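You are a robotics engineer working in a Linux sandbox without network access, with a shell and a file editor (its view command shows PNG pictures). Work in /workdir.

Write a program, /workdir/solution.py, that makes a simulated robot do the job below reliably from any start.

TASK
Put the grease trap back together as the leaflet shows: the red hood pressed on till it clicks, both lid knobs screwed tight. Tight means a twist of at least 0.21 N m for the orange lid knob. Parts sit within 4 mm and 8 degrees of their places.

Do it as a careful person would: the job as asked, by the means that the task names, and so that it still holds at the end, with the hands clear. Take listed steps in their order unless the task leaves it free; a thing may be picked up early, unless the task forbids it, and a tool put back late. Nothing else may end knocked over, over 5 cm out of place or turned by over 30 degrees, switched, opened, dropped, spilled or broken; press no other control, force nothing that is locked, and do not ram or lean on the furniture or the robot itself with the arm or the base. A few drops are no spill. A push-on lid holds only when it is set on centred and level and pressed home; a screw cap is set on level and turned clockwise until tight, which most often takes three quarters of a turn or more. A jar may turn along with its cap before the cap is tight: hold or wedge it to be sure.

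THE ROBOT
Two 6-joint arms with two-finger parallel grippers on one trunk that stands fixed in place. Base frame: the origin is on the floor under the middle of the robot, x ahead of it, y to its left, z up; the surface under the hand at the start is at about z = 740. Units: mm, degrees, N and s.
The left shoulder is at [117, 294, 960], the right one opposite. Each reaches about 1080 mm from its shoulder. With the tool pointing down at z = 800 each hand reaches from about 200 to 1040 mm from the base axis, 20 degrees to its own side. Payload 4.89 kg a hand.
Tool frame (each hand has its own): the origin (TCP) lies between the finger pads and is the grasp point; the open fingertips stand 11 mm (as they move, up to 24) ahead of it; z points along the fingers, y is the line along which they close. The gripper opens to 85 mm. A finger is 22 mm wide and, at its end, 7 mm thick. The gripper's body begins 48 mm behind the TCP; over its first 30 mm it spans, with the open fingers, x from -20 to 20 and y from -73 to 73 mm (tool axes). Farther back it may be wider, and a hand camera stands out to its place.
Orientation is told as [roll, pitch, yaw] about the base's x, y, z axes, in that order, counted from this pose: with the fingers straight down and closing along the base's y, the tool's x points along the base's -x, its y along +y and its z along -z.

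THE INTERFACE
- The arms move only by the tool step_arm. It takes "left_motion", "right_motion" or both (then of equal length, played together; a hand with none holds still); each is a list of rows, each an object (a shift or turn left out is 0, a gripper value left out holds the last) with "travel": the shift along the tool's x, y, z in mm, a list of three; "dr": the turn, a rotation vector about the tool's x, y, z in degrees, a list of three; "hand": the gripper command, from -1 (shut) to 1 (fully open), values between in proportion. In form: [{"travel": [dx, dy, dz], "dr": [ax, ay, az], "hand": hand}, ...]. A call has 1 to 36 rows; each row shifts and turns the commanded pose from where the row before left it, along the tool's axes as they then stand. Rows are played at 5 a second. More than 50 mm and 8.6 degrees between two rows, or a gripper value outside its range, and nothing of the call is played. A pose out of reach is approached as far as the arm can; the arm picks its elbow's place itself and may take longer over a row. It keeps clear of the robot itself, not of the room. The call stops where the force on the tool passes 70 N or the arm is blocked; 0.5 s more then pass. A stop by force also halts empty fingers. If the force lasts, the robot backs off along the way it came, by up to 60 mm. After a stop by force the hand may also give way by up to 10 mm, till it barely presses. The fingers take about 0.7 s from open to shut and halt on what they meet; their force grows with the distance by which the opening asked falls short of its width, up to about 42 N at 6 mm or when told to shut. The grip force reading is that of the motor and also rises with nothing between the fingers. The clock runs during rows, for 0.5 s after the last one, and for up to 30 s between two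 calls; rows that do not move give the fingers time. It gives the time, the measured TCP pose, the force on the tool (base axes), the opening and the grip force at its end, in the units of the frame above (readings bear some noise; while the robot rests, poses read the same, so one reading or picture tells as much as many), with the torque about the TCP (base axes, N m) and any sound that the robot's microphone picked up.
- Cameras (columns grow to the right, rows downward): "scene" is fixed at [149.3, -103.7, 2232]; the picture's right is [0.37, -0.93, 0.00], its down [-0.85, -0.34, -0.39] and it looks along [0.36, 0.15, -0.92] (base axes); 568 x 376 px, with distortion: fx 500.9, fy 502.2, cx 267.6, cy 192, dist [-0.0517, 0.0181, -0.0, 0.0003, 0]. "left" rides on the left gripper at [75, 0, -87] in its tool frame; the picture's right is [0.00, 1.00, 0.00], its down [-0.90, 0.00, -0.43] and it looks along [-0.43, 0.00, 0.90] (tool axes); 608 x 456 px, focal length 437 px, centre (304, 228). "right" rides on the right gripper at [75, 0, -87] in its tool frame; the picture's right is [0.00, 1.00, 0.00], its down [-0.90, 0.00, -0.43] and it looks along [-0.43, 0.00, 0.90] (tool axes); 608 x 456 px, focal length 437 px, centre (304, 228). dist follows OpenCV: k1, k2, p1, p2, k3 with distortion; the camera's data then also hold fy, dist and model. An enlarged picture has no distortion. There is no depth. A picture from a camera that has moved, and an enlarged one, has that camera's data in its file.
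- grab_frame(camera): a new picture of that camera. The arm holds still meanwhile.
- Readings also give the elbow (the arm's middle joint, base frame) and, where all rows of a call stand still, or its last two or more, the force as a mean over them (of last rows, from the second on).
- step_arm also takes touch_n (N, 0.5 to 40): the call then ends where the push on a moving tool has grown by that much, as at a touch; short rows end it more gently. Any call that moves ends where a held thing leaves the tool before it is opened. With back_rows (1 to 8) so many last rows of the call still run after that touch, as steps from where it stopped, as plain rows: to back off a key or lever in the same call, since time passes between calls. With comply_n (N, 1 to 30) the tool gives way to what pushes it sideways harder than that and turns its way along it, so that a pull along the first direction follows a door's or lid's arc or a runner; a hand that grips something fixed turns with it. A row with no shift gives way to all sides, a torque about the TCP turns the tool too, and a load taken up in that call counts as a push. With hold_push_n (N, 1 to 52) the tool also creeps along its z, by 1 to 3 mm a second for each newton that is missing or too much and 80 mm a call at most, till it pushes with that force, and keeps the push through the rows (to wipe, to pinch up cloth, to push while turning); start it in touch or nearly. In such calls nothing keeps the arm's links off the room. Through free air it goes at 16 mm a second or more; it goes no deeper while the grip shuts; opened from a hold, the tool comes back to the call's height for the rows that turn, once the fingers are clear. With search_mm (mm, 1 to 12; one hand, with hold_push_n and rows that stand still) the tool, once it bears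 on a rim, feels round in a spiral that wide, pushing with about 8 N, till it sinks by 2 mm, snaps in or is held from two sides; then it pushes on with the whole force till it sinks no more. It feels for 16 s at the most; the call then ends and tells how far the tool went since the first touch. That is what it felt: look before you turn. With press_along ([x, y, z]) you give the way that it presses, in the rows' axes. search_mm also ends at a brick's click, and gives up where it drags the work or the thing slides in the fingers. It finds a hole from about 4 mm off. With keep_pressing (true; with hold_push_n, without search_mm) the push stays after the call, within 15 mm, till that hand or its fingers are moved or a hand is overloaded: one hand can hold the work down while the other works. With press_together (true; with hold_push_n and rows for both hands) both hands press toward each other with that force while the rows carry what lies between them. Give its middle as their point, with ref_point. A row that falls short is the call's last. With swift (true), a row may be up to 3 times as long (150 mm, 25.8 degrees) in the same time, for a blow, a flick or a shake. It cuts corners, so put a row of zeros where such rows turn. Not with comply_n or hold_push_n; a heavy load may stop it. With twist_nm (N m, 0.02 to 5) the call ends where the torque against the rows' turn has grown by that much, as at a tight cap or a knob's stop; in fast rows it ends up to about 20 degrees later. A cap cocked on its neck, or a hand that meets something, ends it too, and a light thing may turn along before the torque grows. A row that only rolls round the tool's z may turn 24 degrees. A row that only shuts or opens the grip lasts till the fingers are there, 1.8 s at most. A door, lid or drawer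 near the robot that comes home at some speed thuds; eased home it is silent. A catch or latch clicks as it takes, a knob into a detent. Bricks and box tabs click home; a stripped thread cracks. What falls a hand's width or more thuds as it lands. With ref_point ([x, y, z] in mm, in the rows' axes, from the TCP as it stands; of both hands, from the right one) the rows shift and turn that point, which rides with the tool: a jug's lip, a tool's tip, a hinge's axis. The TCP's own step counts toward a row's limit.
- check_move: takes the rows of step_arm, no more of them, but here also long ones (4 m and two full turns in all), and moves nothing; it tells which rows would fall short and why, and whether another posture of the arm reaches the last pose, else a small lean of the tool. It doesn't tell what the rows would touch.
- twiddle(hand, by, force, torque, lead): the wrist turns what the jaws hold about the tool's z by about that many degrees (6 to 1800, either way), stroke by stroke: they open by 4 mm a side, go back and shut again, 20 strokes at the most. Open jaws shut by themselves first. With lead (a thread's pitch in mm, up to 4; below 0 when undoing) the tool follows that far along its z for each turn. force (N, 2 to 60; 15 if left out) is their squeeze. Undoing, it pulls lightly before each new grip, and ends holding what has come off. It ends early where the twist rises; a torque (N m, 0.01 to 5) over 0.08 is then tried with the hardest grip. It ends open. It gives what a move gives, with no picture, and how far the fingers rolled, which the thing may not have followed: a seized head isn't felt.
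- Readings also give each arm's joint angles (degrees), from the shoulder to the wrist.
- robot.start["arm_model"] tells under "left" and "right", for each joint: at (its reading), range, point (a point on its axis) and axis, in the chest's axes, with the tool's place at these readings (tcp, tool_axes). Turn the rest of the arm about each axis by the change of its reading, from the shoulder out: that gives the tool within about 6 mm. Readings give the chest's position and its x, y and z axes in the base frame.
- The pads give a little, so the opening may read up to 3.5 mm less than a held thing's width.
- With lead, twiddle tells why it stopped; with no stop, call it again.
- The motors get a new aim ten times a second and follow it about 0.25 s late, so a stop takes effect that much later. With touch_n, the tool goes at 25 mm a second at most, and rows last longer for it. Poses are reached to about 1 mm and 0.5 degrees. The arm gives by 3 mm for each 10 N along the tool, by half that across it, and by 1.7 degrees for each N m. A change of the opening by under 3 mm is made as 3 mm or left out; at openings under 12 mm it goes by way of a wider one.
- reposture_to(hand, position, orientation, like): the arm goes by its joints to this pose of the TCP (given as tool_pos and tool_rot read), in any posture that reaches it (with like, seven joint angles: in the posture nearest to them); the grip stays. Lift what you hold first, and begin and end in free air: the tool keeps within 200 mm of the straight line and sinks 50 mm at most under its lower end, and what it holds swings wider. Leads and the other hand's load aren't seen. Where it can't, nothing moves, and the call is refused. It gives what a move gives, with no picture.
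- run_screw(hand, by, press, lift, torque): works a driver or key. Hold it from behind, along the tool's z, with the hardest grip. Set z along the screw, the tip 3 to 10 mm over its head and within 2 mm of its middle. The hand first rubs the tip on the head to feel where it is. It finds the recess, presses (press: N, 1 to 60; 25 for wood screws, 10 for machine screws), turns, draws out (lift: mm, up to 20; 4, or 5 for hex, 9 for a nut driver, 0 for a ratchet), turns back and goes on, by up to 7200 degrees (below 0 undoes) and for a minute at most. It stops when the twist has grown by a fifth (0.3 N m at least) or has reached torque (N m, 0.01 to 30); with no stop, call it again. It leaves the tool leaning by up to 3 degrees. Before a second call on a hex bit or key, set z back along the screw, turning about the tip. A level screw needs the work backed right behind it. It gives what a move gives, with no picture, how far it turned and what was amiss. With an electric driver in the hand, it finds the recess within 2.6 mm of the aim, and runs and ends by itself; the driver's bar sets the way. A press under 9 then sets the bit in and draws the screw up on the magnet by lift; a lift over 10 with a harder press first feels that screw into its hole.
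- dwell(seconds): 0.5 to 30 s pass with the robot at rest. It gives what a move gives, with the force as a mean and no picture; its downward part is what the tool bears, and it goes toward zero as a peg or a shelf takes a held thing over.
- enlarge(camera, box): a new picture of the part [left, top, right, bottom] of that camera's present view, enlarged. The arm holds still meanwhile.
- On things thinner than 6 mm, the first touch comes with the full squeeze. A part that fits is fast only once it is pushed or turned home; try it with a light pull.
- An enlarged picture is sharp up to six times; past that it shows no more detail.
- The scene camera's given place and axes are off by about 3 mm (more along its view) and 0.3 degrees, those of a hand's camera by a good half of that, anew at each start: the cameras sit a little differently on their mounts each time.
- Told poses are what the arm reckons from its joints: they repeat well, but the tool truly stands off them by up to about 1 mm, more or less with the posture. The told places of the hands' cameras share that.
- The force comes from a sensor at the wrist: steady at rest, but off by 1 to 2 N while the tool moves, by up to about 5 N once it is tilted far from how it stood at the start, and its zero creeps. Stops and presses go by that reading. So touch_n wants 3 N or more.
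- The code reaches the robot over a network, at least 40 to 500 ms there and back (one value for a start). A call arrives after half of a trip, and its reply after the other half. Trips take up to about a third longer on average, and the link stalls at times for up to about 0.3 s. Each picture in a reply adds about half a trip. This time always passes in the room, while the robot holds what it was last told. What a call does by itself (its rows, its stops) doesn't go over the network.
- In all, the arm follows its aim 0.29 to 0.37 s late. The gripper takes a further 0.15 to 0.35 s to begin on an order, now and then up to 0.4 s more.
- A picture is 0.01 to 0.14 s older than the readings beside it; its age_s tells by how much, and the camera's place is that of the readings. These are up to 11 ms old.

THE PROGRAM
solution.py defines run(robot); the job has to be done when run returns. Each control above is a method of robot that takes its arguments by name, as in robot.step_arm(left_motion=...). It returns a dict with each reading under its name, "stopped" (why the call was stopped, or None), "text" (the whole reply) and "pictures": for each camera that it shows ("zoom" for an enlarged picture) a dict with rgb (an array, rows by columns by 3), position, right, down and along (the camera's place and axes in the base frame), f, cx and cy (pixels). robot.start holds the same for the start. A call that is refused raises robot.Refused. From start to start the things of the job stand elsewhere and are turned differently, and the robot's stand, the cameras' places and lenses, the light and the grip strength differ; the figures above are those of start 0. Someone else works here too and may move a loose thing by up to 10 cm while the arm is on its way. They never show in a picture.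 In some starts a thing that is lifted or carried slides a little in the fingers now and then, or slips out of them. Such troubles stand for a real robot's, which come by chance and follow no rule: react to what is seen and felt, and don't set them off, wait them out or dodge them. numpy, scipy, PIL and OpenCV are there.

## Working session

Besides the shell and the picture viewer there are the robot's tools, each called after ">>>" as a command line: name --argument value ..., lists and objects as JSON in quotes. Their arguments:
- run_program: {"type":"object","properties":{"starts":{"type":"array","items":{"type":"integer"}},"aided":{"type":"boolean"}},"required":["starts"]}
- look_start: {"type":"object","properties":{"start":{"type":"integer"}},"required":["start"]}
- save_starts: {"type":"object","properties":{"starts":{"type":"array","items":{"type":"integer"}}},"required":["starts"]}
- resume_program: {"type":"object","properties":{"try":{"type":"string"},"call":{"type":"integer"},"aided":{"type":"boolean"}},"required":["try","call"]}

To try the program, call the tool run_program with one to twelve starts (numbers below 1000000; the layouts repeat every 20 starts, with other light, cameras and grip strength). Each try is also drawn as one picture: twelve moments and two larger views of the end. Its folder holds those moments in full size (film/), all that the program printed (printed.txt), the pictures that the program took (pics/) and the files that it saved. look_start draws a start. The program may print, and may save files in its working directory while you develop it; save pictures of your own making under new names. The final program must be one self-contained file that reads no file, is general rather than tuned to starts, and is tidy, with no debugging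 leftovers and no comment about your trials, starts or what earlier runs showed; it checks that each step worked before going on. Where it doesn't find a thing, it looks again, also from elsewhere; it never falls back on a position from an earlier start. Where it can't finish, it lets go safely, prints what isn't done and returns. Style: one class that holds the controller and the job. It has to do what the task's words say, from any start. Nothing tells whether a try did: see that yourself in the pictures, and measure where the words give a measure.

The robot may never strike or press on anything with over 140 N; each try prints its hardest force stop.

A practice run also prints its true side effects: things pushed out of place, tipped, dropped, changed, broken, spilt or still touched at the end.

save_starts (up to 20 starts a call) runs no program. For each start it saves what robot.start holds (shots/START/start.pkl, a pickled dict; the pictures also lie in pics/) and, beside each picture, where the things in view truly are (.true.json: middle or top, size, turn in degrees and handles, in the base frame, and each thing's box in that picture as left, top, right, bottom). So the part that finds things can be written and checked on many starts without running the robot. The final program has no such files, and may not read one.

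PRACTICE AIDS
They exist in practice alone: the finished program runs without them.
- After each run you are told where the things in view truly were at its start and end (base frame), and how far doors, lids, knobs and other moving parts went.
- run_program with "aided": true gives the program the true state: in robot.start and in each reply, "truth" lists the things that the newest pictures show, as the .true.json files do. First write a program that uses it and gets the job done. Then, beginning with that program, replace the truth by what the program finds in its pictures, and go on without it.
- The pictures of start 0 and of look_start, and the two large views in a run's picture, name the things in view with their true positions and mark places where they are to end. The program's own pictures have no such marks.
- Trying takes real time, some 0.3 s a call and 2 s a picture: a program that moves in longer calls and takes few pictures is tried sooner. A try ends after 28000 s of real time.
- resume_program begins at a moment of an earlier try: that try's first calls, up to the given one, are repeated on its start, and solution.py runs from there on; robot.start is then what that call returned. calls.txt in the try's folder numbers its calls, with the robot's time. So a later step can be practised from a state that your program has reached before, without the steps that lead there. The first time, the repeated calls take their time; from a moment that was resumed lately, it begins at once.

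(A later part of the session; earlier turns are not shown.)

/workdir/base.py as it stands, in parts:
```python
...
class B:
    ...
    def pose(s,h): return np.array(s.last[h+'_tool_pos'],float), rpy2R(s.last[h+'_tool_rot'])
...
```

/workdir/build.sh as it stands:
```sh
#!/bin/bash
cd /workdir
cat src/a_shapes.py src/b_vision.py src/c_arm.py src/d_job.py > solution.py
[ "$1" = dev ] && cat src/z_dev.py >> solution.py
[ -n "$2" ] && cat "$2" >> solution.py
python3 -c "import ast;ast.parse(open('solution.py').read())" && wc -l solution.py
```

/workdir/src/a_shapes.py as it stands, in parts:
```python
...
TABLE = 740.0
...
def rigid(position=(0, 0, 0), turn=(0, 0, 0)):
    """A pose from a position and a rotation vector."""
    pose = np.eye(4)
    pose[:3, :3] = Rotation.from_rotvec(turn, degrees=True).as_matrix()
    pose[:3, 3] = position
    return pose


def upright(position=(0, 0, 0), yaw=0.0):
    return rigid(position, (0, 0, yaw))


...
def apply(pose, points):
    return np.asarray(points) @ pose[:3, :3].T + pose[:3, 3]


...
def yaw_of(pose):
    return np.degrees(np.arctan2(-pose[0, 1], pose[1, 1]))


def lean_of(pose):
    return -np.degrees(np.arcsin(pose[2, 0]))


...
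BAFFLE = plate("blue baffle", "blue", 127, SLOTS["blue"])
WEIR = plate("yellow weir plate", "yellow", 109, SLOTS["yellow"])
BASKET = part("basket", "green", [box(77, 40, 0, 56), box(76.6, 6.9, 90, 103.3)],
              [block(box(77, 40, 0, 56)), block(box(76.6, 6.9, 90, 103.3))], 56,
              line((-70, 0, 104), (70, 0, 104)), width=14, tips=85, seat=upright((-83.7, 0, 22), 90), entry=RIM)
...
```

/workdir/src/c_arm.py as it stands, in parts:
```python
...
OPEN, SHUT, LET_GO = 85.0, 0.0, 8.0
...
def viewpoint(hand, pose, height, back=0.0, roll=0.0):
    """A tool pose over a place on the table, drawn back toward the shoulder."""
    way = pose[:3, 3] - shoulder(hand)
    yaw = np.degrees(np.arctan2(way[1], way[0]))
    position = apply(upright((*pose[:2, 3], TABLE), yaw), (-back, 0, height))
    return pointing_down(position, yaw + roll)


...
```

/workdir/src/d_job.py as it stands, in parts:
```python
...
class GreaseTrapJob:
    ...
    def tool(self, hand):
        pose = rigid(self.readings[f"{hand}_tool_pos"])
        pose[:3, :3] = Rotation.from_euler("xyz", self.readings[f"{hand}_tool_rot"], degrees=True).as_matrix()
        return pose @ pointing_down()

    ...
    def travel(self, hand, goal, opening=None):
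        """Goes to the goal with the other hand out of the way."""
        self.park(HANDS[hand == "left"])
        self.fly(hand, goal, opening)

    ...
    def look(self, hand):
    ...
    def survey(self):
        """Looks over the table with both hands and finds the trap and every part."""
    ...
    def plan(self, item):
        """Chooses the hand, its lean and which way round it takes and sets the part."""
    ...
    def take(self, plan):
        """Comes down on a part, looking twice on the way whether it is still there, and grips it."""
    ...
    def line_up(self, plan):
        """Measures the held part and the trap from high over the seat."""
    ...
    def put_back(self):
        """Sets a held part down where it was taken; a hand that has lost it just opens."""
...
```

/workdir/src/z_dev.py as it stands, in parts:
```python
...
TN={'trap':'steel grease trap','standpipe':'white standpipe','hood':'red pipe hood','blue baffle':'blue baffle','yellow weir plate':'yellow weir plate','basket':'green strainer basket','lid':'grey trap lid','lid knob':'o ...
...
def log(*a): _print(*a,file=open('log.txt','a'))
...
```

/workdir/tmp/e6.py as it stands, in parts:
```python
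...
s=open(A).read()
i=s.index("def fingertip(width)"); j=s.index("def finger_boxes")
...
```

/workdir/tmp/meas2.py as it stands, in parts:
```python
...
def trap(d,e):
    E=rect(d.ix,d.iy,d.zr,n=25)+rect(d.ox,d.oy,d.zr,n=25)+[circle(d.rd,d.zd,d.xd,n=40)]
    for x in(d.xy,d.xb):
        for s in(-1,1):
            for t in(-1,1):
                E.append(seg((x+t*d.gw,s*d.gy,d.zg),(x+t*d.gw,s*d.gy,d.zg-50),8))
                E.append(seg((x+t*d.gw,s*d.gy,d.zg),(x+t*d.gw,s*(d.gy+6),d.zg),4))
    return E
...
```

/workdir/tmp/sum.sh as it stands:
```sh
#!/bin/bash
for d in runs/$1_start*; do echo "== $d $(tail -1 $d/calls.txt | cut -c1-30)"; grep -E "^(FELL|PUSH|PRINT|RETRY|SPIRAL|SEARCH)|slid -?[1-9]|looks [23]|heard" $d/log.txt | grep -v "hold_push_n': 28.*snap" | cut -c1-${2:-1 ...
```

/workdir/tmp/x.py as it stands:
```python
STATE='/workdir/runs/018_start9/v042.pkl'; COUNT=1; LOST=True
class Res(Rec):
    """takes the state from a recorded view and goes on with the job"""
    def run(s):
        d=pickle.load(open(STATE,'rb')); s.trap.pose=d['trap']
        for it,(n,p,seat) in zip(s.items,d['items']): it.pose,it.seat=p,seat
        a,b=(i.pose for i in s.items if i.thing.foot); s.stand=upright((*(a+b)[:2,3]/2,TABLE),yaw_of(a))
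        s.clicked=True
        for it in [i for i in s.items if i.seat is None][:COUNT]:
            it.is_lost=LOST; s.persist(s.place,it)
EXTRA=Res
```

>>> run_program --starts '[26,27,28,29,30,31,32,33,34,35,41,42]' --aided true

```text
start 26: the program ran to its end; ended at 855 s after 424 calls; force stops 0; side effects: none; picture: runs/023_start26/film.png
truly, at the start (base frame, mm): steel grease trap middle [753.0, -11.0, 817.0], turned -23.0 degrees; yellow weir plate middle [849.0, 272.0, 800.0], turned -91.0 degrees; blue baffle middle [848.0, 222.0, 809.0], turned -91.0 degrees; green strainer basket middle [952.0, 364.0, 792.0], turned -102.0 degrees; white standpipe middle [679.0, 189.0, 769.0], turned 114.0 degrees; grey trap lid middle [762.0, -360.0, 759.0], turned 9.0 degrees; red pipe hood middle [660.0, 358.0, 753.0], turned -20.0 degrees; orange lid knob middle [746.0, 370.0, 748.0], turned 114.0 degrees; orange lid knob middle [828.0, -519.0, 748.0], turned 24.0 degrees
truly, at the end (base frame, mm): steel grease trap middle [753.0, -11.0, 817.0], turned -23.0 degrees; yellow weir plate middle [849.0, 272.0, 800.0], turned -91.0 degrees; blue baffle middle [796.0, -29.0, 807.0], turned 157.0 degrees; green strainer basket middle [952.0, 364.0, 792.0], turned -102.0 degrees; grey trap lid middle [762.0, -360.0, 759.0], turned 9.0 degrees; red pipe hood middle [836.0, -45.0, 845.0], turned -53.0 degrees; orange lid knob middle [746.0, 370.0, 748.0], turned 114.0 degrees; orange lid knob middle [828.0, -519.0, 748.0], turned 24.0 degrees
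Trouble: the blue baffle left the fingers.
Trouble: the blue baffle is not where it was.
Trouble: the blue baffle is nowhere to be seen.
Trouble: the blue baffle is nowhere to be seen.
Trouble: the blue baffle is nowhere to be seen.
Trouble: the blue baffle is nowhere to be seen.
Trouble: the blue baffle is nowhere to be seen.
Not done: blue baffle, yellow weir plate, basket, lid, lid knob, lid knob

start 27: the program ran to its end; ended at 719 s after 384 calls; force stops 0; side effects: none; picture: runs/023_start27/film.png
truly, at the start (base frame, mm): steel grease trap middle [694.0, 157.0, 817.0], turned -82.0 degrees; yellow weir plate middle [789.0, 446.0, 800.0], turned -69.0 degrees; blue baffle middle [807.0, 400.0, 809.0], turned -69.0 degrees; green strainer basket middle [792.0, 611.0, 792.0], turned -5.0 degrees; white standpipe middle [620.0, 590.0, 769.0], turned 32.0 degrees; grey trap lid middle [672.0, -170.0, 759.0], turned -8.0 degrees; red pipe hood middle [584.0, 420.0, 753.0], turned -134.0 degrees; orange lid knob middle [622.0, 508.0, 748.0], turned 60.0 degrees; orange lid knob middle [577.0, -334.0, 748.0], turned 16.0 degrees; baffle stand middle [798.0, 423.0, 756.0], turned -69.0 degrees
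truly, at the end (base frame, mm): steel grease trap middle [694.0, 157.0, 817.0], turned -82.0 degrees; yellow weir plate middle [789.0, 446.0, 800.0], turned -69.0 degrees; blue baffle middle [807.0, 400.0, 809.0], turned -69.0 degrees; green strainer basket middle [792.0, 611.0, 792.0], turned -5.0 degrees; white standpipe middle [684.0, 194.0, 773.0], turned -45.0 degrees; grey trap lid middle [672.0, -170.0, 759.0], turned -8.0 degrees; orange lid knob middle [577.0, -334.0, 748.0], turned 16.0 degrees; red clip middle [600.0, 775.0, 752.0], turned -90.0 degrees; blue stacking post middle [670.0, 780.0, 775.0], turned -90.0 degrees; yellow divider middle [665.0, 846.0, 776.0], turned 0.0 degrees
Trouble: the standpipe left the fingers.
Trouble: the standpipe is not where it was.
Trouble: the standpipe is nowhere to be seen.
Trouble: the standpipe is nowhere to be seen.
Trouble: the standpipe is nowhere to be seen.
Trouble: the standpipe is nowhere to be seen.
Trouble: the standpipe is nowhere to be seen.
Not done: standpipe, hood, blue baffle, yellow weir plate, basket, lid, lid knob, lid knob

start 28: the program ran to its end; ended at 807 s after 289 calls; force stops 0; side effects: none; picture: runs/023_start28/film.png
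truly, at the start (base frame, mm): steel grease trap middle [633.0, 105.0, 817.0], turned -7.0 degrees; yellow weir plate middle [723.0, 378.0, 800.0], turned -93.0 degrees; blue baffle middle [721.0, 328.0, 809.0], turned -93.0 degrees; green strainer basket middle [697.0, 469.0, 792.0], turned -87.0 degrees; white standpipe middle [556.0, 468.0, 769.0], turned 68.0 degrees; grey trap lid middle [653.0, -161.0, 759.0], turned -8.0 degrees; red pipe hood middle [612.0, 575.0, 753.0], turned -34.0 degrees; orange lid knob middle [465.0, 575.0, 748.0], turned 128.0 degrees; orange lid knob middle [621.0, -338.0, 748.0], turned -178.0 degrees; baffle stand middle [722.0, 353.0, 756.0], turned -93.0 degrees; blue stacking post middle [620.0, 730.0, 775.0], turned -90.0 degrees; blue stacking post middle [690.0, 730.0, 775.0], turned -90.0 degrees
truly, at the end (base frame, mm): steel grease trap middle [633.0, 105.0, 817.0], turned -8.0 degrees; grey trap lid middle [633.0, 105.0, 894.0], turned -8.0 degrees; orange lid knob middle [779.0, 86.0, 887.0], turned 44.0 degrees; orange lid knob middle [487.0, 125.0, 887.0], turned -153.0 degrees; red clip middle [550.0, 725.0, 752.0], turned -90.0 degrees; blue stacking post middle [620.0, 730.0, 775.0], turned -90.0 degrees; yellow divider middle [615.0, 796.0, 776.0], turned 0.0 degrees; yellow divider middle [615.0, 832.0, 776.0], turned 0.0 degrees; yellow divider middle [615.0, 868.0, 776.0], turned 0.0 degrees; white roller middle [655.0, -735.0, 750.0], turned -90.0 degrees; blue stacking post middle [690.0, 730.0, 775.0], turned -90.0 degrees; white roller middle [645.0, -790.0, 750.0], turned -90.0 degrees; divider stand middle [615.0, 850.0, 753.0], turned -90.0 degrees
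The grease trap is back together.

start 29: the program ran to its end; ended at 751 s after 309 calls; force stops 0; side effects: none; picture: runs/023_start29/film.png
truly, at the start (base frame, mm): steel grease trap middle [726.0, 45.0, 817.0], turned -89.0 degrees; yellow weir plate middle [616.0, 313.0, 800.0], turned -104.0 degrees; blue baffle middle [603.0, 265.0, 809.0], turned -104.0 degrees; green strainer basket middle [704.0, 465.0, 792.0], turned -161.0 degrees; white standpipe middle [511.0, 437.0, 769.0], turned 132.0 degrees; grey trap lid middle [825.0, -299.0, 759.0], turned -179.0 degrees; red pipe hood middle [544.0, 5.0, 753.0], turned -119.0 degrees; orange lid knob middle [542.0, 519.0, 748.0], turned 137.0 degrees; orange lid knob middle [570.0, -299.0, 748.0], turned -99.0 degrees; baffle stand middle [609.0, 289.0, 756.0], turned -104.0 degrees
truly, at the end (base frame, mm): steel grease trap middle [725.0, 45.0, 817.0], turned -89.0 degrees; grey trap lid middle [725.0, 44.0, 894.0], turned -90.0 degrees; orange lid knob middle [723.0, 192.0, 887.0], turned 68.0 degrees; orange lid knob middle [727.0, -102.0, 887.0], turned -117.0 degrees; red clip middle [600.0, 675.0, 752.0], turned -90.0 degrees; yellow divider middle [665.0, 746.0, 776.0], turned 0.0 degrees; yellow divider middle [665.0, 782.0, 776.0], turned 0.0 degrees; blue stacking post middle [670.0, 680.0, 775.0], turned -90.0 degrees; yellow divider middle [665.0, 818.0, 776.0], turned 0.0 degrees
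Trouble: the hood left the fingers.
Trouble: the hood is not where it was.
Trouble: the basket is not where it was.
The grease trap is back together.

start 30: the program ran to its end; ended at 708 s after 269 calls; force stops 0; side effects: none; picture: runs/023_start30/film.png
truly, at the start (base frame, mm): steel grease trap middle [750.0, 19.0, 817.0], turned -96.0 degrees; yellow weir plate middle [697.0, 326.0, 800.0], turned -64.0 degrees; blue baffle middle [718.0, 281.0, 809.0], turned -64.0 degrees; green strainer basket middle [968.0, 464.0, 792.0], turned -11.0 degrees; white standpipe middle [598.0, -82.0, 769.0], turned -180.0 degrees; grey trap lid middle [778.0, -320.0, 759.0], turned 11.0 degrees; red pipe hood middle [866.0, 349.0, 753.0], turned 78.0 degrees; orange lid knob middle [653.0, 422.0, 748.0], turned 93.0 degrees; orange lid knob middle [638.0, -486.0, 748.0], turned 77.0 degrees; baffle stand middle [708.0, 303.0, 756.0], turned -64.0 degrees
truly, at the end (base frame, mm): steel grease trap middle [750.0, 19.0, 817.0], turned -96.0 degrees; grey trap lid middle [750.0, 20.0, 894.0], turned 85.0 degrees; orange lid knob middle [765.0, 166.0, 887.0], turned 53.0 degrees
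The grease trap is back together.

start 31: the program ran to its end; ended at 779 s after 270 calls; force stops 0; side effects: none; picture: runs/023_start31/film.png
truly, at the start (base frame, mm): steel grease trap middle [615.0, -26.0, 817.0], turned 81.0 degrees; yellow weir plate middle [710.0, 248.0, 800.0], turned -88.0 degrees; blue baffle middle [712.0, 198.0, 809.0], turned -88.0 degrees; green strainer basket middle [638.0, 413.0, 792.0], turned -22.0 degrees; white standpipe middle [487.0, 402.0, 769.0], turned 21.0 degrees; grey trap lid middle [558.0, -369.0, 759.0], turned 0.0 degrees; red pipe hood middle [397.0, 421.0, 753.0], turned -137.0 degrees; orange lid knob middle [530.0, 254.0, 748.0], turned -48.0 degrees; orange lid knob middle [671.0, -531.0, 748.0], turned 132.0 degrees; blue stacking post middle [640.0, 580.0, 775.0], turned -90.0 degrees; blue stacking post middle [570.0, 580.0, 775.0], turned -90.0 degrees; yellow divider middle [565.0, 646.0, 776.0], turned 0.0 degrees; red clip middle [500.0, 575.0, 752.0], turned -90.0 degrees; yellow divider middle [565.0, 682.0, 776.0], turned 0.0 degrees; baffle stand middle [711.0, 223.0, 756.0], turned -88.0 degrees; yellow divider middle [565.0, 718.0, 776.0], turned 0.0 degrees
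truly, at the end (base frame, mm): steel grease trap middle [615.0, -26.0, 817.0], turned 80.0 degrees; yellow weir plate middle [609.0, -60.0, 798.0], turned -100.0 degrees; blue baffle middle [622.0, 19.0, 807.0], turned -100.0 degrees; green strainer basket middle [602.0, -109.0, 814.0], turned -100.0 degrees; white standpipe middle [630.0, 62.0, 813.0], turned 85.0 degrees; grey trap lid middle [616.0, -27.0, 894.0], turned 80.0 degrees; red pipe hood middle [630.0, 62.0, 845.0], turned 103.0 degrees; orange lid knob middle [591.0, -171.0, 887.0], turned -129.0 degrees; orange lid knob middle [640.0, 119.0, 887.0], turned 173.0 degrees; yellow divider middle [565.0, 718.0, 776.0], turned 0.0 degrees; yellow divider middle [565.0, 682.0, 776.0], turned 0.0 degrees; yellow divider middle [565.0, 646.0, 776.0], turned 0.0 degrees; red clip middle [500.0, 575.0, 752.0], turned -90.0 degrees; divider stand middle [565.0, 700.0, 753.0], turned -90.0 degrees; blue stacking post middle [570.0, 580.0, 775.0], turned -90.0 degrees; blue stacking post middle [640.0, 580.0, 775.0], turned -90.0 degrees
The grease trap is back together.

start 32: the program ran to its end; ended at 778 s after 281 calls; force stops 0; side effects: none; picture: runs/023_start32/film.png
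truly, at the start (base frame, mm): steel grease trap middle [576.0, 11.0, 817.0], turned -31.0 degrees; yellow weir plate middle [622.0, 275.0, 800.0], turned -96.0 degrees; blue baffle middle [616.0, 225.0, 809.0], turned -96.0 degrees; green strainer basket middle [631.0, 438.0, 792.0], turned -41.0 degrees; white standpipe middle [394.0, 230.0, 769.0], turned 139.0 degrees; grey trap lid middle [571.0, -307.0, 759.0], turned 175.0 degrees; red pipe hood middle [403.0, 352.0, 753.0], turned 15.0 degrees; orange lid knob middle [473.0, 425.0, 748.0], turned -141.0 degrees; orange lid knob middle [619.0, -484.0, 748.0], turned -112.0 degrees; baffle stand middle [619.0, 250.0, 756.0], turned -96.0 degrees
truly, at the end (base frame, mm): steel grease trap middle [576.0, 11.0, 817.0], turned -31.0 degrees; grey trap lid middle [576.0, 11.0, 894.0], turned 149.0 degrees; orange lid knob middle [702.0, -64.0, 887.0], turned 137.0 degrees; orange lid knob middle [450.0, 86.0, 887.0], turned -81.0 degrees; yellow divider middle [565.0, 696.0, 776.0], turned 0.0 degrees; divider stand middle [565.0, 750.0, 753.0], turned -90.0 degrees; white roller middle [605.0, -835.0, 750.0], turned -90.0 degrees; white roller middle [595.0, -890.0, 750.0], turned -90.0 degrees
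The grease trap is back together.

start 33: the program ran to its end; ended at 661 s after 256 calls; force stops 0; side effects: none; picture: runs/023_start33/film.png
truly, at the start (base frame, mm): steel grease trap middle [553.0, 521.0, 817.0], turned -38.0 degrees; yellow weir plate middle [404.0, 752.0, 800.0], turned -50.0 degrees; blue baffle middle [436.0, 714.0, 809.0], turned -50.0 degrees; green strainer basket middle [287.0, 860.0, 792.0], turned -98.0 degrees; white standpipe middle [279.0, 621.0, 769.0], turned 6.0 degrees; grey trap lid middle [770.0, 308.0, 759.0], turned 46.0 degrees; red pipe hood middle [472.0, 352.0, 753.0], turned 28.0 degrees; orange lid knob middle [215.0, 771.0, 748.0], turned -138.0 degrees; orange lid knob middle [830.0, 137.0, 748.0], turned 28.0 degrees; blue stacking post middle [134.0, 955.0, 775.0], turned -45.0 degrees; blue stacking post middle [184.0, 1004.0, 775.0], turned -45.0 degrees; yellow divider middle [84.0, 998.0, 776.0], turned 45.0 degrees; red clip middle [88.0, 902.0, 752.0], turned -45.0 degrees; yellow divider middle [59.0, 1023.0, 776.0], turned 45.0 degrees; yellow divider middle [33.0, 1049.0, 776.0], turned 45.0 degrees; divider stand middle [46.0, 1036.0, 753.0], turned -45.0 degrees
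truly, at the end (base frame, mm): steel grease trap middle [553.0, 521.0, 817.0], turned -38.0 degrees; grey trap lid middle [553.0, 521.0, 894.0], turned -38.0 degrees; orange lid knob middle [437.0, 611.0, 887.0], turned 148.0 degrees; orange lid knob middle [668.0, 430.0, 887.0], turned 23.0 degrees; baffle stand middle [420.0, 733.0, 756.0], turned -50.0 degrees; leaflet middle [730.0, 760.0, 873.0], turned -45.0 degrees
The grease trap is back together.

start 34: the program ran to its end; ended at 722 s after 278 calls; force stops 0; side effects: none; picture: runs/023_start34/film.png
truly, at the start (base frame, mm): steel grease trap middle [626.0, 58.0, 817.0], turned -87.0 degrees; yellow weir plate middle [648.0, 339.0, 800.0], turned -82.0 degrees; blue baffle middle [655.0, 290.0, 809.0], turned -82.0 degrees; green strainer basket middle [508.0, 525.0, 792.0], turned 66.0 degrees; white standpipe middle [474.0, 185.0, 769.0], turned 107.0 degrees; grey trap lid middle [633.0, -248.0, 759.0], turned 0.0 degrees; red pipe hood middle [464.0, 380.0, 753.0], turned -7.0 degrees; orange lid knob middle [469.0, 306.0, 748.0], turned -68.0 degrees; orange lid knob middle [593.0, -431.0, 748.0], turned 39.0 degrees; baffle stand middle [652.0, 314.0, 756.0], turned -82.0 degrees; leaflet middle [926.0, 137.0, 873.0], turned -78.0 degrees
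truly, at the end (base frame, mm): steel grease trap middle [627.0, 58.0, 817.0], turned -87.0 degrees; grey trap lid middle [627.0, 57.0, 894.0], turned 93.0 degrees; orange lid knob middle [618.0, 205.0, 887.0], turned -104.0 degrees; red clip middle [550.0, 675.0, 752.0], turned -90.0 degrees; yellow divider middle [615.0, 746.0, 776.0], turned 0.0 degrees; blue stacking post middle [620.0, 680.0, 775.0], turned -90.0 degrees; yellow divider middle [615.0, 782.0, 776.0], turned 0.0 degrees; yellow divider middle [615.0, 818.0, 776.0], turned 0.0 degrees; divider stand middle [615.0, 800.0, 753.0], turned -90.0 degrees; blue stacking post middle [690.0, 680.0, 775.0], turned -90.0 degrees; white roller middle [655.0, -785.0, 750.0], turned -90.0 degrees
The grease trap is back together.

start 35: the program ran to its end; ended at 670 s after 268 calls; force stops 0; side effects: none; picture: runs/023_start35/film.png
truly, at the start (base frame, mm): steel grease trap middle [785.0, 123.0, 817.0], turned 77.0 degrees; yellow weir plate middle [811.0, 419.0, 800.0], turned -97.0 degrees; blue baffle middle [805.0, 370.0, 809.0], turned -97.0 degrees; green strainer basket middle [649.0, 571.0, 792.0], turned -177.0 degrees; white standpipe middle [584.0, 73.0, 769.0], turned -133.0 degrees; grey trap lid middle [714.0, -186.0, 759.0], turned -7.0 degrees; red pipe hood middle [650.0, 434.0, 753.0], turned 27.0 degrees; orange lid knob middle [561.0, 479.0, 748.0], turned 96.0 degrees; orange lid knob middle [608.0, -370.0, 748.0], turned -73.0 degrees; baffle stand middle [808.0, 394.0, 756.0], turned -97.0 degrees
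truly, at the end (base frame, mm): steel grease trap middle [785.0, 123.0, 817.0], turned 77.0 degrees; grey trap lid middle [785.0, 124.0, 894.0], turned 77.0 degrees; orange lid knob middle [819.0, 266.0, 887.0], turned 48.0 degrees; red clip middle [650.0, 725.0, 752.0], turned -90.0 degrees
The grease trap is back together.

start 41: the program ran to its end; ended at 838 s after 337 calls; force stops 0; side effects: none; picture: runs/023_start41/film.png
truly, at the start (base frame, mm): steel grease trap middle [759.0, 53.0, 817.0], turned -174.0 degrees; yellow weir plate middle [764.0, 432.0, 800.0], turned -113.0 degrees; blue baffle middle [744.0, 386.0, 809.0], turned -113.0 degrees; green strainer basket middle [747.0, 270.0, 792.0], turned -81.0 degrees; white standpipe middle [666.0, 578.0, 769.0], turned -176.0 degrees; grey trap lid middle [720.0, -180.0, 759.0], turned 0.0 degrees; red pipe hood middle [597.0, 342.0, 753.0], turned 87.0 degrees; orange lid knob middle [563.0, 572.0, 748.0], turned -91.0 degrees; orange lid knob middle [792.0, -333.0, 748.0], turned 84.0 degrees; baffle stand middle [754.0, 409.0, 756.0], turned -113.0 degrees; red clip middle [650.0, 725.0, 752.0], turned -90.0 degrees; blue stacking post middle [720.0, 730.0, 775.0], turned -90.0 degrees
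truly, at the end (base frame, mm): steel grease trap middle [758.0, 53.0, 817.0], turned -174.0 degrees; grey trap lid middle [757.0, 52.0, 894.0], turned 6.0 degrees; orange lid knob middle [611.0, 38.0, 887.0], turned 174.0 degrees; orange lid knob middle [904.0, 67.0, 887.0], turned 84.0 degrees; red clip middle [650.0, 725.0, 752.0], turned -90.0 degrees
The grease trap is back together.

start 42: the program ran to its end; ended at 1009 s after 491 calls; force stops 0; side effects: none; picture: runs/023_start42/film.png
truly, at the start (base frame, mm): steel grease trap middle [813.0, 76.0, 817.0], turned -6.0 degrees; yellow weir plate middle [891.0, 393.0, 800.0], turned -116.0 degrees; blue baffle middle [870.0, 348.0, 809.0], turned -116.0 degrees; green strainer basket middle [843.0, 563.0, 792.0], turned -101.0 degrees; white standpipe middle [590.0, 84.0, 769.0], turned 177.0 degrees; grey trap lid middle [741.0, -160.0, 759.0], turned 1.0 degrees; red pipe hood middle [699.0, 250.0, 753.0], turned 115.0 degrees; orange lid knob middle [703.0, 511.0, 748.0], turned 45.0 degrees; orange lid knob middle [878.0, -324.0, 748.0], turned -29.0 degrees; baffle stand middle [881.0, 371.0, 756.0], turned -116.0 degrees
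truly, at the end (base frame, mm): steel grease trap middle [812.0, 76.0, 817.0], turned -6.0 degrees; grey trap lid middle [812.0, 77.0, 894.0], turned -6.0 degrees; orange lid knob middle [666.0, 92.0, 887.0], turned -23.0 degrees; orange lid knob middle [959.0, 60.0, 887.0], turned -22.0 degrees
Trouble: the lid knob is not where it was.
The grease trap is back together.
```

```bash
cd /workdir; tmp/sum.sh 023 170 8; for s in 26 27 29; do echo == $s; grep -B9 -A2 FELL runs/023_start$s/log.txt | cut -c1-230; done
```

```text
== runs/023_start26 424 855.3 s step_arm
inhand standpipe 0.76 slid -2.9 believed [827.1 -40.1 950.6] ([827.0, -40.0, 981.0], 169.0, 2, [951.0, 1010.0])
PRINT Trouble: the blue baffle left the fingers.
FELL blue baffle from [845.9 222.1 880.5] tool [796.4 -26.9 896.4] ([796.0, -29.0, 807.0], 157.0, 0, [744.0, 871.0])
PRINT Trouble: the blue baffle is not where it was.
SEARCH blue baffle
PRINT Trouble: the blue baffle is nowhere to be seen.
SEARCH blue baffle
PRINT Trouble: the blue baffle is nowhere to be seen.
== runs/023_start27 384 719.3 s step_arm
   #48 114.4 l 23 {} [697.8, 123.3, 1007.1] [0.2, 0.1, -70.1] F [-0.3, 0.8, 0.2] [-0.12, -0.05, -0.01] w 0.0 heard: thud stopped in row 20 (left hand): the held thing lef
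PRINT Trouble: the standpipe left the fingers.
FELL standpipe from [620.3 590.9 794.1] tool [ 697.8  123.3 1007.1] ([684.0, 194.0, 773.0], -45.0, 0, [744.0, 802.0])
PRINT Trouble: the standpipe is not where it was.
SEARCH standpipe
PRINT Trouble: the standpipe is nowhere to be seen.
SEARCH standpipe
PRINT Trouble: the standpipe is nowhere to be seen.
== runs/023_start28 289 806.9 s step_arm
PUSH hood 8.6
PRINT The grease trap is back together.
== runs/023_start29 309 750.9 s step_arm
   #64 142.8 l 17 {} [635.5, -20.6, 982.0] [-0.1, 0.1, -59.9] F [-0.1, 0.7, 0.1] [-0.1, -0.03, -0.01] w 10.4 heard: thud stopped in row 12 (left hand): the held thing lef
PRINT Trouble: the hood left the fingers.
FELL hood from [543.1   4.7 763.1] tool [635.5 -20.6 982. ] ([555.0, 27.0, 753.0], -96.0, 0, [740.0, 766.0])
PRINT Trouble: the hood is not where it was.
SEARCH hood
PUSH hood 8.9
PRINT Trouble: the basket is not where it was.
SEARCH basket
== runs/023_start30 269 708.2 s step_arm
inhand blue baffle 0.85 slid -11.8 believed [744.  -26.  917.2] ([745.0, -26.0, 981.0], -95.0, 0, [917.0, 1045.0])
PUSH lid knob 10.1
PRINT The grease trap is back together.
== runs/023_start31 270 779.3 s step_arm
SEARCH blue baffle
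PRINT The grease trap is back together.
== runs/023_start32 281 778.3 s step_arm
PRINT The grease trap is back together.
== runs/023_start33 256 660.7 s step_arm
PRINT The grease trap is back together.
== runs/023_start34 278 722.0 s step_arm
inhand hood 0.93 slid 3.7 believed [632.3 -31.9 988.7] ([632.0, -32.0, 1002.0], -143.0, 0, [989.0, 1015.0])
PUSH hood 9.1
inhand blue baffle 0.9 slid -6.0 believed [629.2  12.4 924. ] ([628.0, 12.0, 988.0], -87.0, 0, [924.0, 1051.0])
inhand lid 0.82 slid -5.1 believed [627.   58.3 962.1] ([627.0, 57.0, 981.0], 93.0, 0, [961.0, 1002.0])
PRINT The grease trap is back together.
== runs/023_start35 268 669.8 s step_arm
PUSH hood 9.2
inhand yellow weir plate 0.93 slid -4.8 believed [777.9  90.1 924.7] ([777.0, 91.0, 979.0], -103.0, 0, [925.0, 1034.0])
inhand basket 0.83 slid -4.1 believed [768.4  42.2 924.8] ([768.0, 42.0, 976.0], 77.0, 0, [924.0, 1028.0])
PRINT The grease trap is back together.
== runs/023_start41 337 838.4 s step_arm
SEARCH trap
PRINT The grease trap is back together.
== runs/023_start42 491 1008.6 s step_arm
SEARCH blue baffle
inhand basket 0.9 slid -4.6 believed [729.9  84.  926.1] ([729.0, 84.0, 977.0], 174.0, 0, [925.0, 1030.0])
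PRINT Trouble: the lid knob is not where it was.
SEARCH lid knob
PUSH lid knob 10.5
PRINT The grease trap is back together.
== 26
   #84 205.1 l 23 {} [781.3, -17.2, 1065.1] [0.1, -6.3, -112.6] F [0.1, 0.0, -0.1] [0.03, 0.01, -0.01] w 12.2
   view 32  left
inhand blue baffle 0.74 slid 0.0 believed [780.8 -19.2 930.1] ([781.0, -19.0, 994.0], 158.0, 0, [930.0, 1058.0])
trap 0.96 [753.4 -10.6 739.9] -22.69 change [0.39, -0.35, -0.06, 0.01, -0.0, 0.02]
   #86 207.8 l 7 {} [797.5, -22.7, 1022.2] [0.1, -9.2, -112.8] F [0.4, -0.2, 0.0] [0.06, 0.05, -0.02] w 12.2
   #87 215.9 l 36 {'touch_n': 4} [796.2, -26.6, 936.4] [0.2, -6.1, -112.8] F [0.0, 0.2, -0.2] [0.0, -0.02, 0.0] w 12.2
   #88 218.2 l 23 {'touch_n': 4} [796.4, -26.9, 896.4] [0.1, -6.1, -112.8] F [-0.4, 0.1, 0.9] [0.01, -0.08, 0.01] w 0.0 stopped in row 9 (left hand): the held thing left the tool; the commanded pose is now the 
PRINT Trouble: the blue baffle left the fingers.
   #89 219.9 r 0 {'seconds': 1} [412.4, -715.4, 1119.7] [0.1, -0.1, -40.0] F [-0.1, -0.5, -0.4] [0.08, -0.03, -0.02] w 85.1
FELL blue baffle from [845.9 222.1 880.5] tool [796.4 -26.9 896.4] ([796.0, -29.0, 807.0], 157.0, 0, [744.0, 871.0])
   #91 221.8 l 1 {} [796.3, -26.9, 896.3] [0.2, -6.1, -112.8] F [-0.6, -0.1, 0.9] [0.03, -0.09, 0.01] w 20.1
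   #92 223.7 l 5 {} [796.2, -26.9, 923.7] [0.2, -6.1, -112.8] F [-0.2, -0.2, 0.2] [0.05, -0.03, -0.02] w 20.1
== 27
   view 20  left
   cand standpipe [(0.81, 619.9, 590.2, 30.0), (0.8, 619.9, 590.2, -180.0)]
   #44 104.4 l 5 {} [619.8, 590.8, 828.6] [0.1, 0.1, 30.1] F [0.2, -0.4, 1.1] [0.08, 0.02, 0.01] w 64.3
   #45 107.4 l 11 {'touch_n': 6} [620.3, 591.0, 794.1] [0.1, 0.1, 30.1] F [0.0, -0.3, 0.3] [0.07, 0.02, 0.0] w 64.3
   #46 109.4 l 1 {} [620.3, 590.9, 794.1] [0.1, 0.1, 30.1] F [0.0, -0.1, 0.3] [0.05, 0.02, 0.0] w 40.0
   view 21  left
   #48 114.4 l 23 {} [697.8, 123.3, 1007.1] [0.2, 0.1, -70.1] F [-0.3, 0.8, 0.2] [-0.12, -0.05, -0.01] w 0.0 heard: thud stopped in row 20 (left hand): the held thing left the tool; the commanded pose is now the
PRINT Trouble: the standpipe left the fingers.
   #49 116.1 r 0 {'seconds': 1} [413.3, -716.0, 1120.5] [0.1, 0.2, -40.0] F [0.1, 0.0, 0.1] [-0.01, 0.02, 0.0] w 85.1
FELL standpipe from [620.3 590.9 794.1] tool [ 697.8  123.3 1007.1] ([684.0, 194.0, 773.0], -45.0, 0, [744.0, 802.0])
   #51 118.0 l 1 {} [697.8, 123.4, 1007.1] [0.2, 0.1, -70.1] F [0.0, 0.3, -0.2] [-0.04, 0.01, 0.0] w 47.7
   #52 120.0 l 6 {} [697.2, 123.3, 1043.0] [0.2, 0.1, -70.1] F [0.2, 0.5, -0.1] [-0.06, 0.03, -0.02] w 47.7
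== 29
   view 25  left
   cand hood [(0.94, 543.7, 4.5, -0.0), (0.94, 543.7, 4.5, -30.0)]
   #60 135.4 l 5 {} [543.4, 4.4, 794.9] [0.0, -0.1, -29.9] F [0.0, 0.3, 0.4] [-0.03, -0.01, 0.0] w 70.0
   #61 138.0 l 10 {'touch_n': 6} [543.1, 4.7, 763.0] [0.0, -0.1, -29.9] F [0.2, 0.8, 0.0] [-0.11, 0.02, 0.0] w 70.0
   #62 139.9 l 1 {} [543.1, 4.7, 763.1] [0.0, -0.1, -29.9] F [0.2, 0.9, 0.1] [-0.12, 0.02, 0.01] w 50.0
   view 26  left
   #64 142.8 l 17 {} [635.5, -20.6, 982.0] [-0.1, 0.1, -59.9] F [-0.1, 0.7, 0.1] [-0.1, -0.03, -0.01] w 10.4 heard: thud stopped in row 12 (left hand): the held thing left the tool; the commanded pose is now the
PRINT Trouble: the hood left the fingers.
   #65 144.4 r 0 {'seconds': 1} [411.3, -715.6, 1119.6] [0.1, -0.1, -40.1] F [-0.4, 0.3, 0.0] [-0.03, -0.05, 0.0] w 85.1
FELL hood from [543.1   4.7 763.1] tool [635.5 -20.6 982. ] ([555.0, 27.0, 753.0], -96.0, 0, [740.0, 766.0])
   #67 146.1 l 1 {} [635.4, -20.7, 981.9] [0.0, 0.0, -59.8] F [-0.3, 0.9, 0.0] [-0.12, -0.04, -0.01] w 58.3
   #68 148.0 l 6 {} [634.9, -20.1, 1015.2] [0.0, 0.0, -59.8] F [0.2, 0.6, -0.1] [-0.1, 0.02, -0.01] w 58.3
```

```bash
cd /workdir
cat > tmp/x_base.py <<'E'
class Exp(Rec):
    drop_at=None
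    def things(s):
        T=s.robot.truth or s.robot.start['truth']; return T.get('things',T) if isinstance(T,dict) else T
    def from_truth(s):
        used=[]
        for it in [s.trap]+s.items:
            c=[t for t in s.things() if t['name']==TN[it.thing.name] and t['centre'] not in used]
            if not c: return False
            t=c[0]; used.append(t['centre'])
            it.pose=upright((*t['centre'][:2],TABLE+it.thing.foot),t['yaw']+(90 if it.thing in (BAFFLE,WEIR,BASKET) else 0))
        a,b=(i.pose for i in s.items if i.thing.foot); s.stand=upright((*(a+b)[:2,3]/2,TABLE),yaw_of(a)); return True
    def follow(s,hand,path,opening=None,opening_row=0,**g):
        if s.drop_at is not None and s.carrying and len(path)>8:
            k=s.drop_at; s.drop_at=None; k=min(k,len(path)+1); s.dropped_row=(k,len(path))
            return super().follow(hand,path[:k+5],s.carrying.thing.width+8,min(k,len(path[:k+5])+1),**g)
        return super().follow(hand,path,opening,opening_row,**g)
    def where(s,it,not_these=()):
        c=[t for t in s.things() if t['name']==TN[it.thing.name] and all(norm(np.array(t['centre'][:2])-p[:2,3])>6 for p in not_these)]
        return c[0] if c else None
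    def drop(s,it,row):
        p=s.plan(it); s.take(p); s.drop_at=row
        with suppress(Trouble): s.line_up(p)
        s.carrying=None; s.robot.dwell(seconds=1.5); n=s.robot.n; others=[o.pose for o in s.items if o is not it and o.thing is it.thing]
        at=s.tool(p.hand); s.robot.grab_frame(camera='scene'); t=s.where(it,others)
        if t is None:
            s.travel(p.hand,viewpoint(p.hand,at,330,60),OPEN); s.look(p.hand); t=s.where(it,others)
        if t and t['centre'][2]>730:
            s.travel(p.hand,viewpoint(p.hand,rigid(t['centre']),310,20,0),OPEN); s.look(p.hand); t=s.where(it,others) or t
        log('DROPPED',it.thing.name,'call',n,'view',s.nv,'row',s.dropped_row,'lean',round(lean_of(p.grasp)),
            t and ('moved',round(norm(np.array(t['centre'][:2])-p.source[:2,3])),'intrap',apply(inv(s.trap.pose),t['centre']).round().astype(int).tolist(),'tilt',t['tilt']))
        return t
    def run(s):
        if not s.from_truth(): s.survey()
        s.rng=np.random.default_rng(int(s.trap.pose[0,3]*7)+SEED); JOB(s)
EXTRA=Exp
E
cat > tmp/x_drop.py <<'E'
SEED=1
def JOB(s):
    for k in (6,0,1,3,2,4):
        it=s.items[k]
        for rep in range(3 if it.thing.is_round else 1):
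            try: t=s.drop(it,int(s.rng.integers(2,17)))
            except Trouble as e: log('X',e); s.put_back(); break
            if not t or t['tilt']>2 or abs(t['foot_top_z'][0]-740)>1: break
            it.pose=upright((*t['centre'][:2],TABLE),0)
E
cat tmp/x_base.py tmp/x_drop.py > tmp/x.py; ./build.sh dev tmp/x.py
```

```text
1266 solution.py
```

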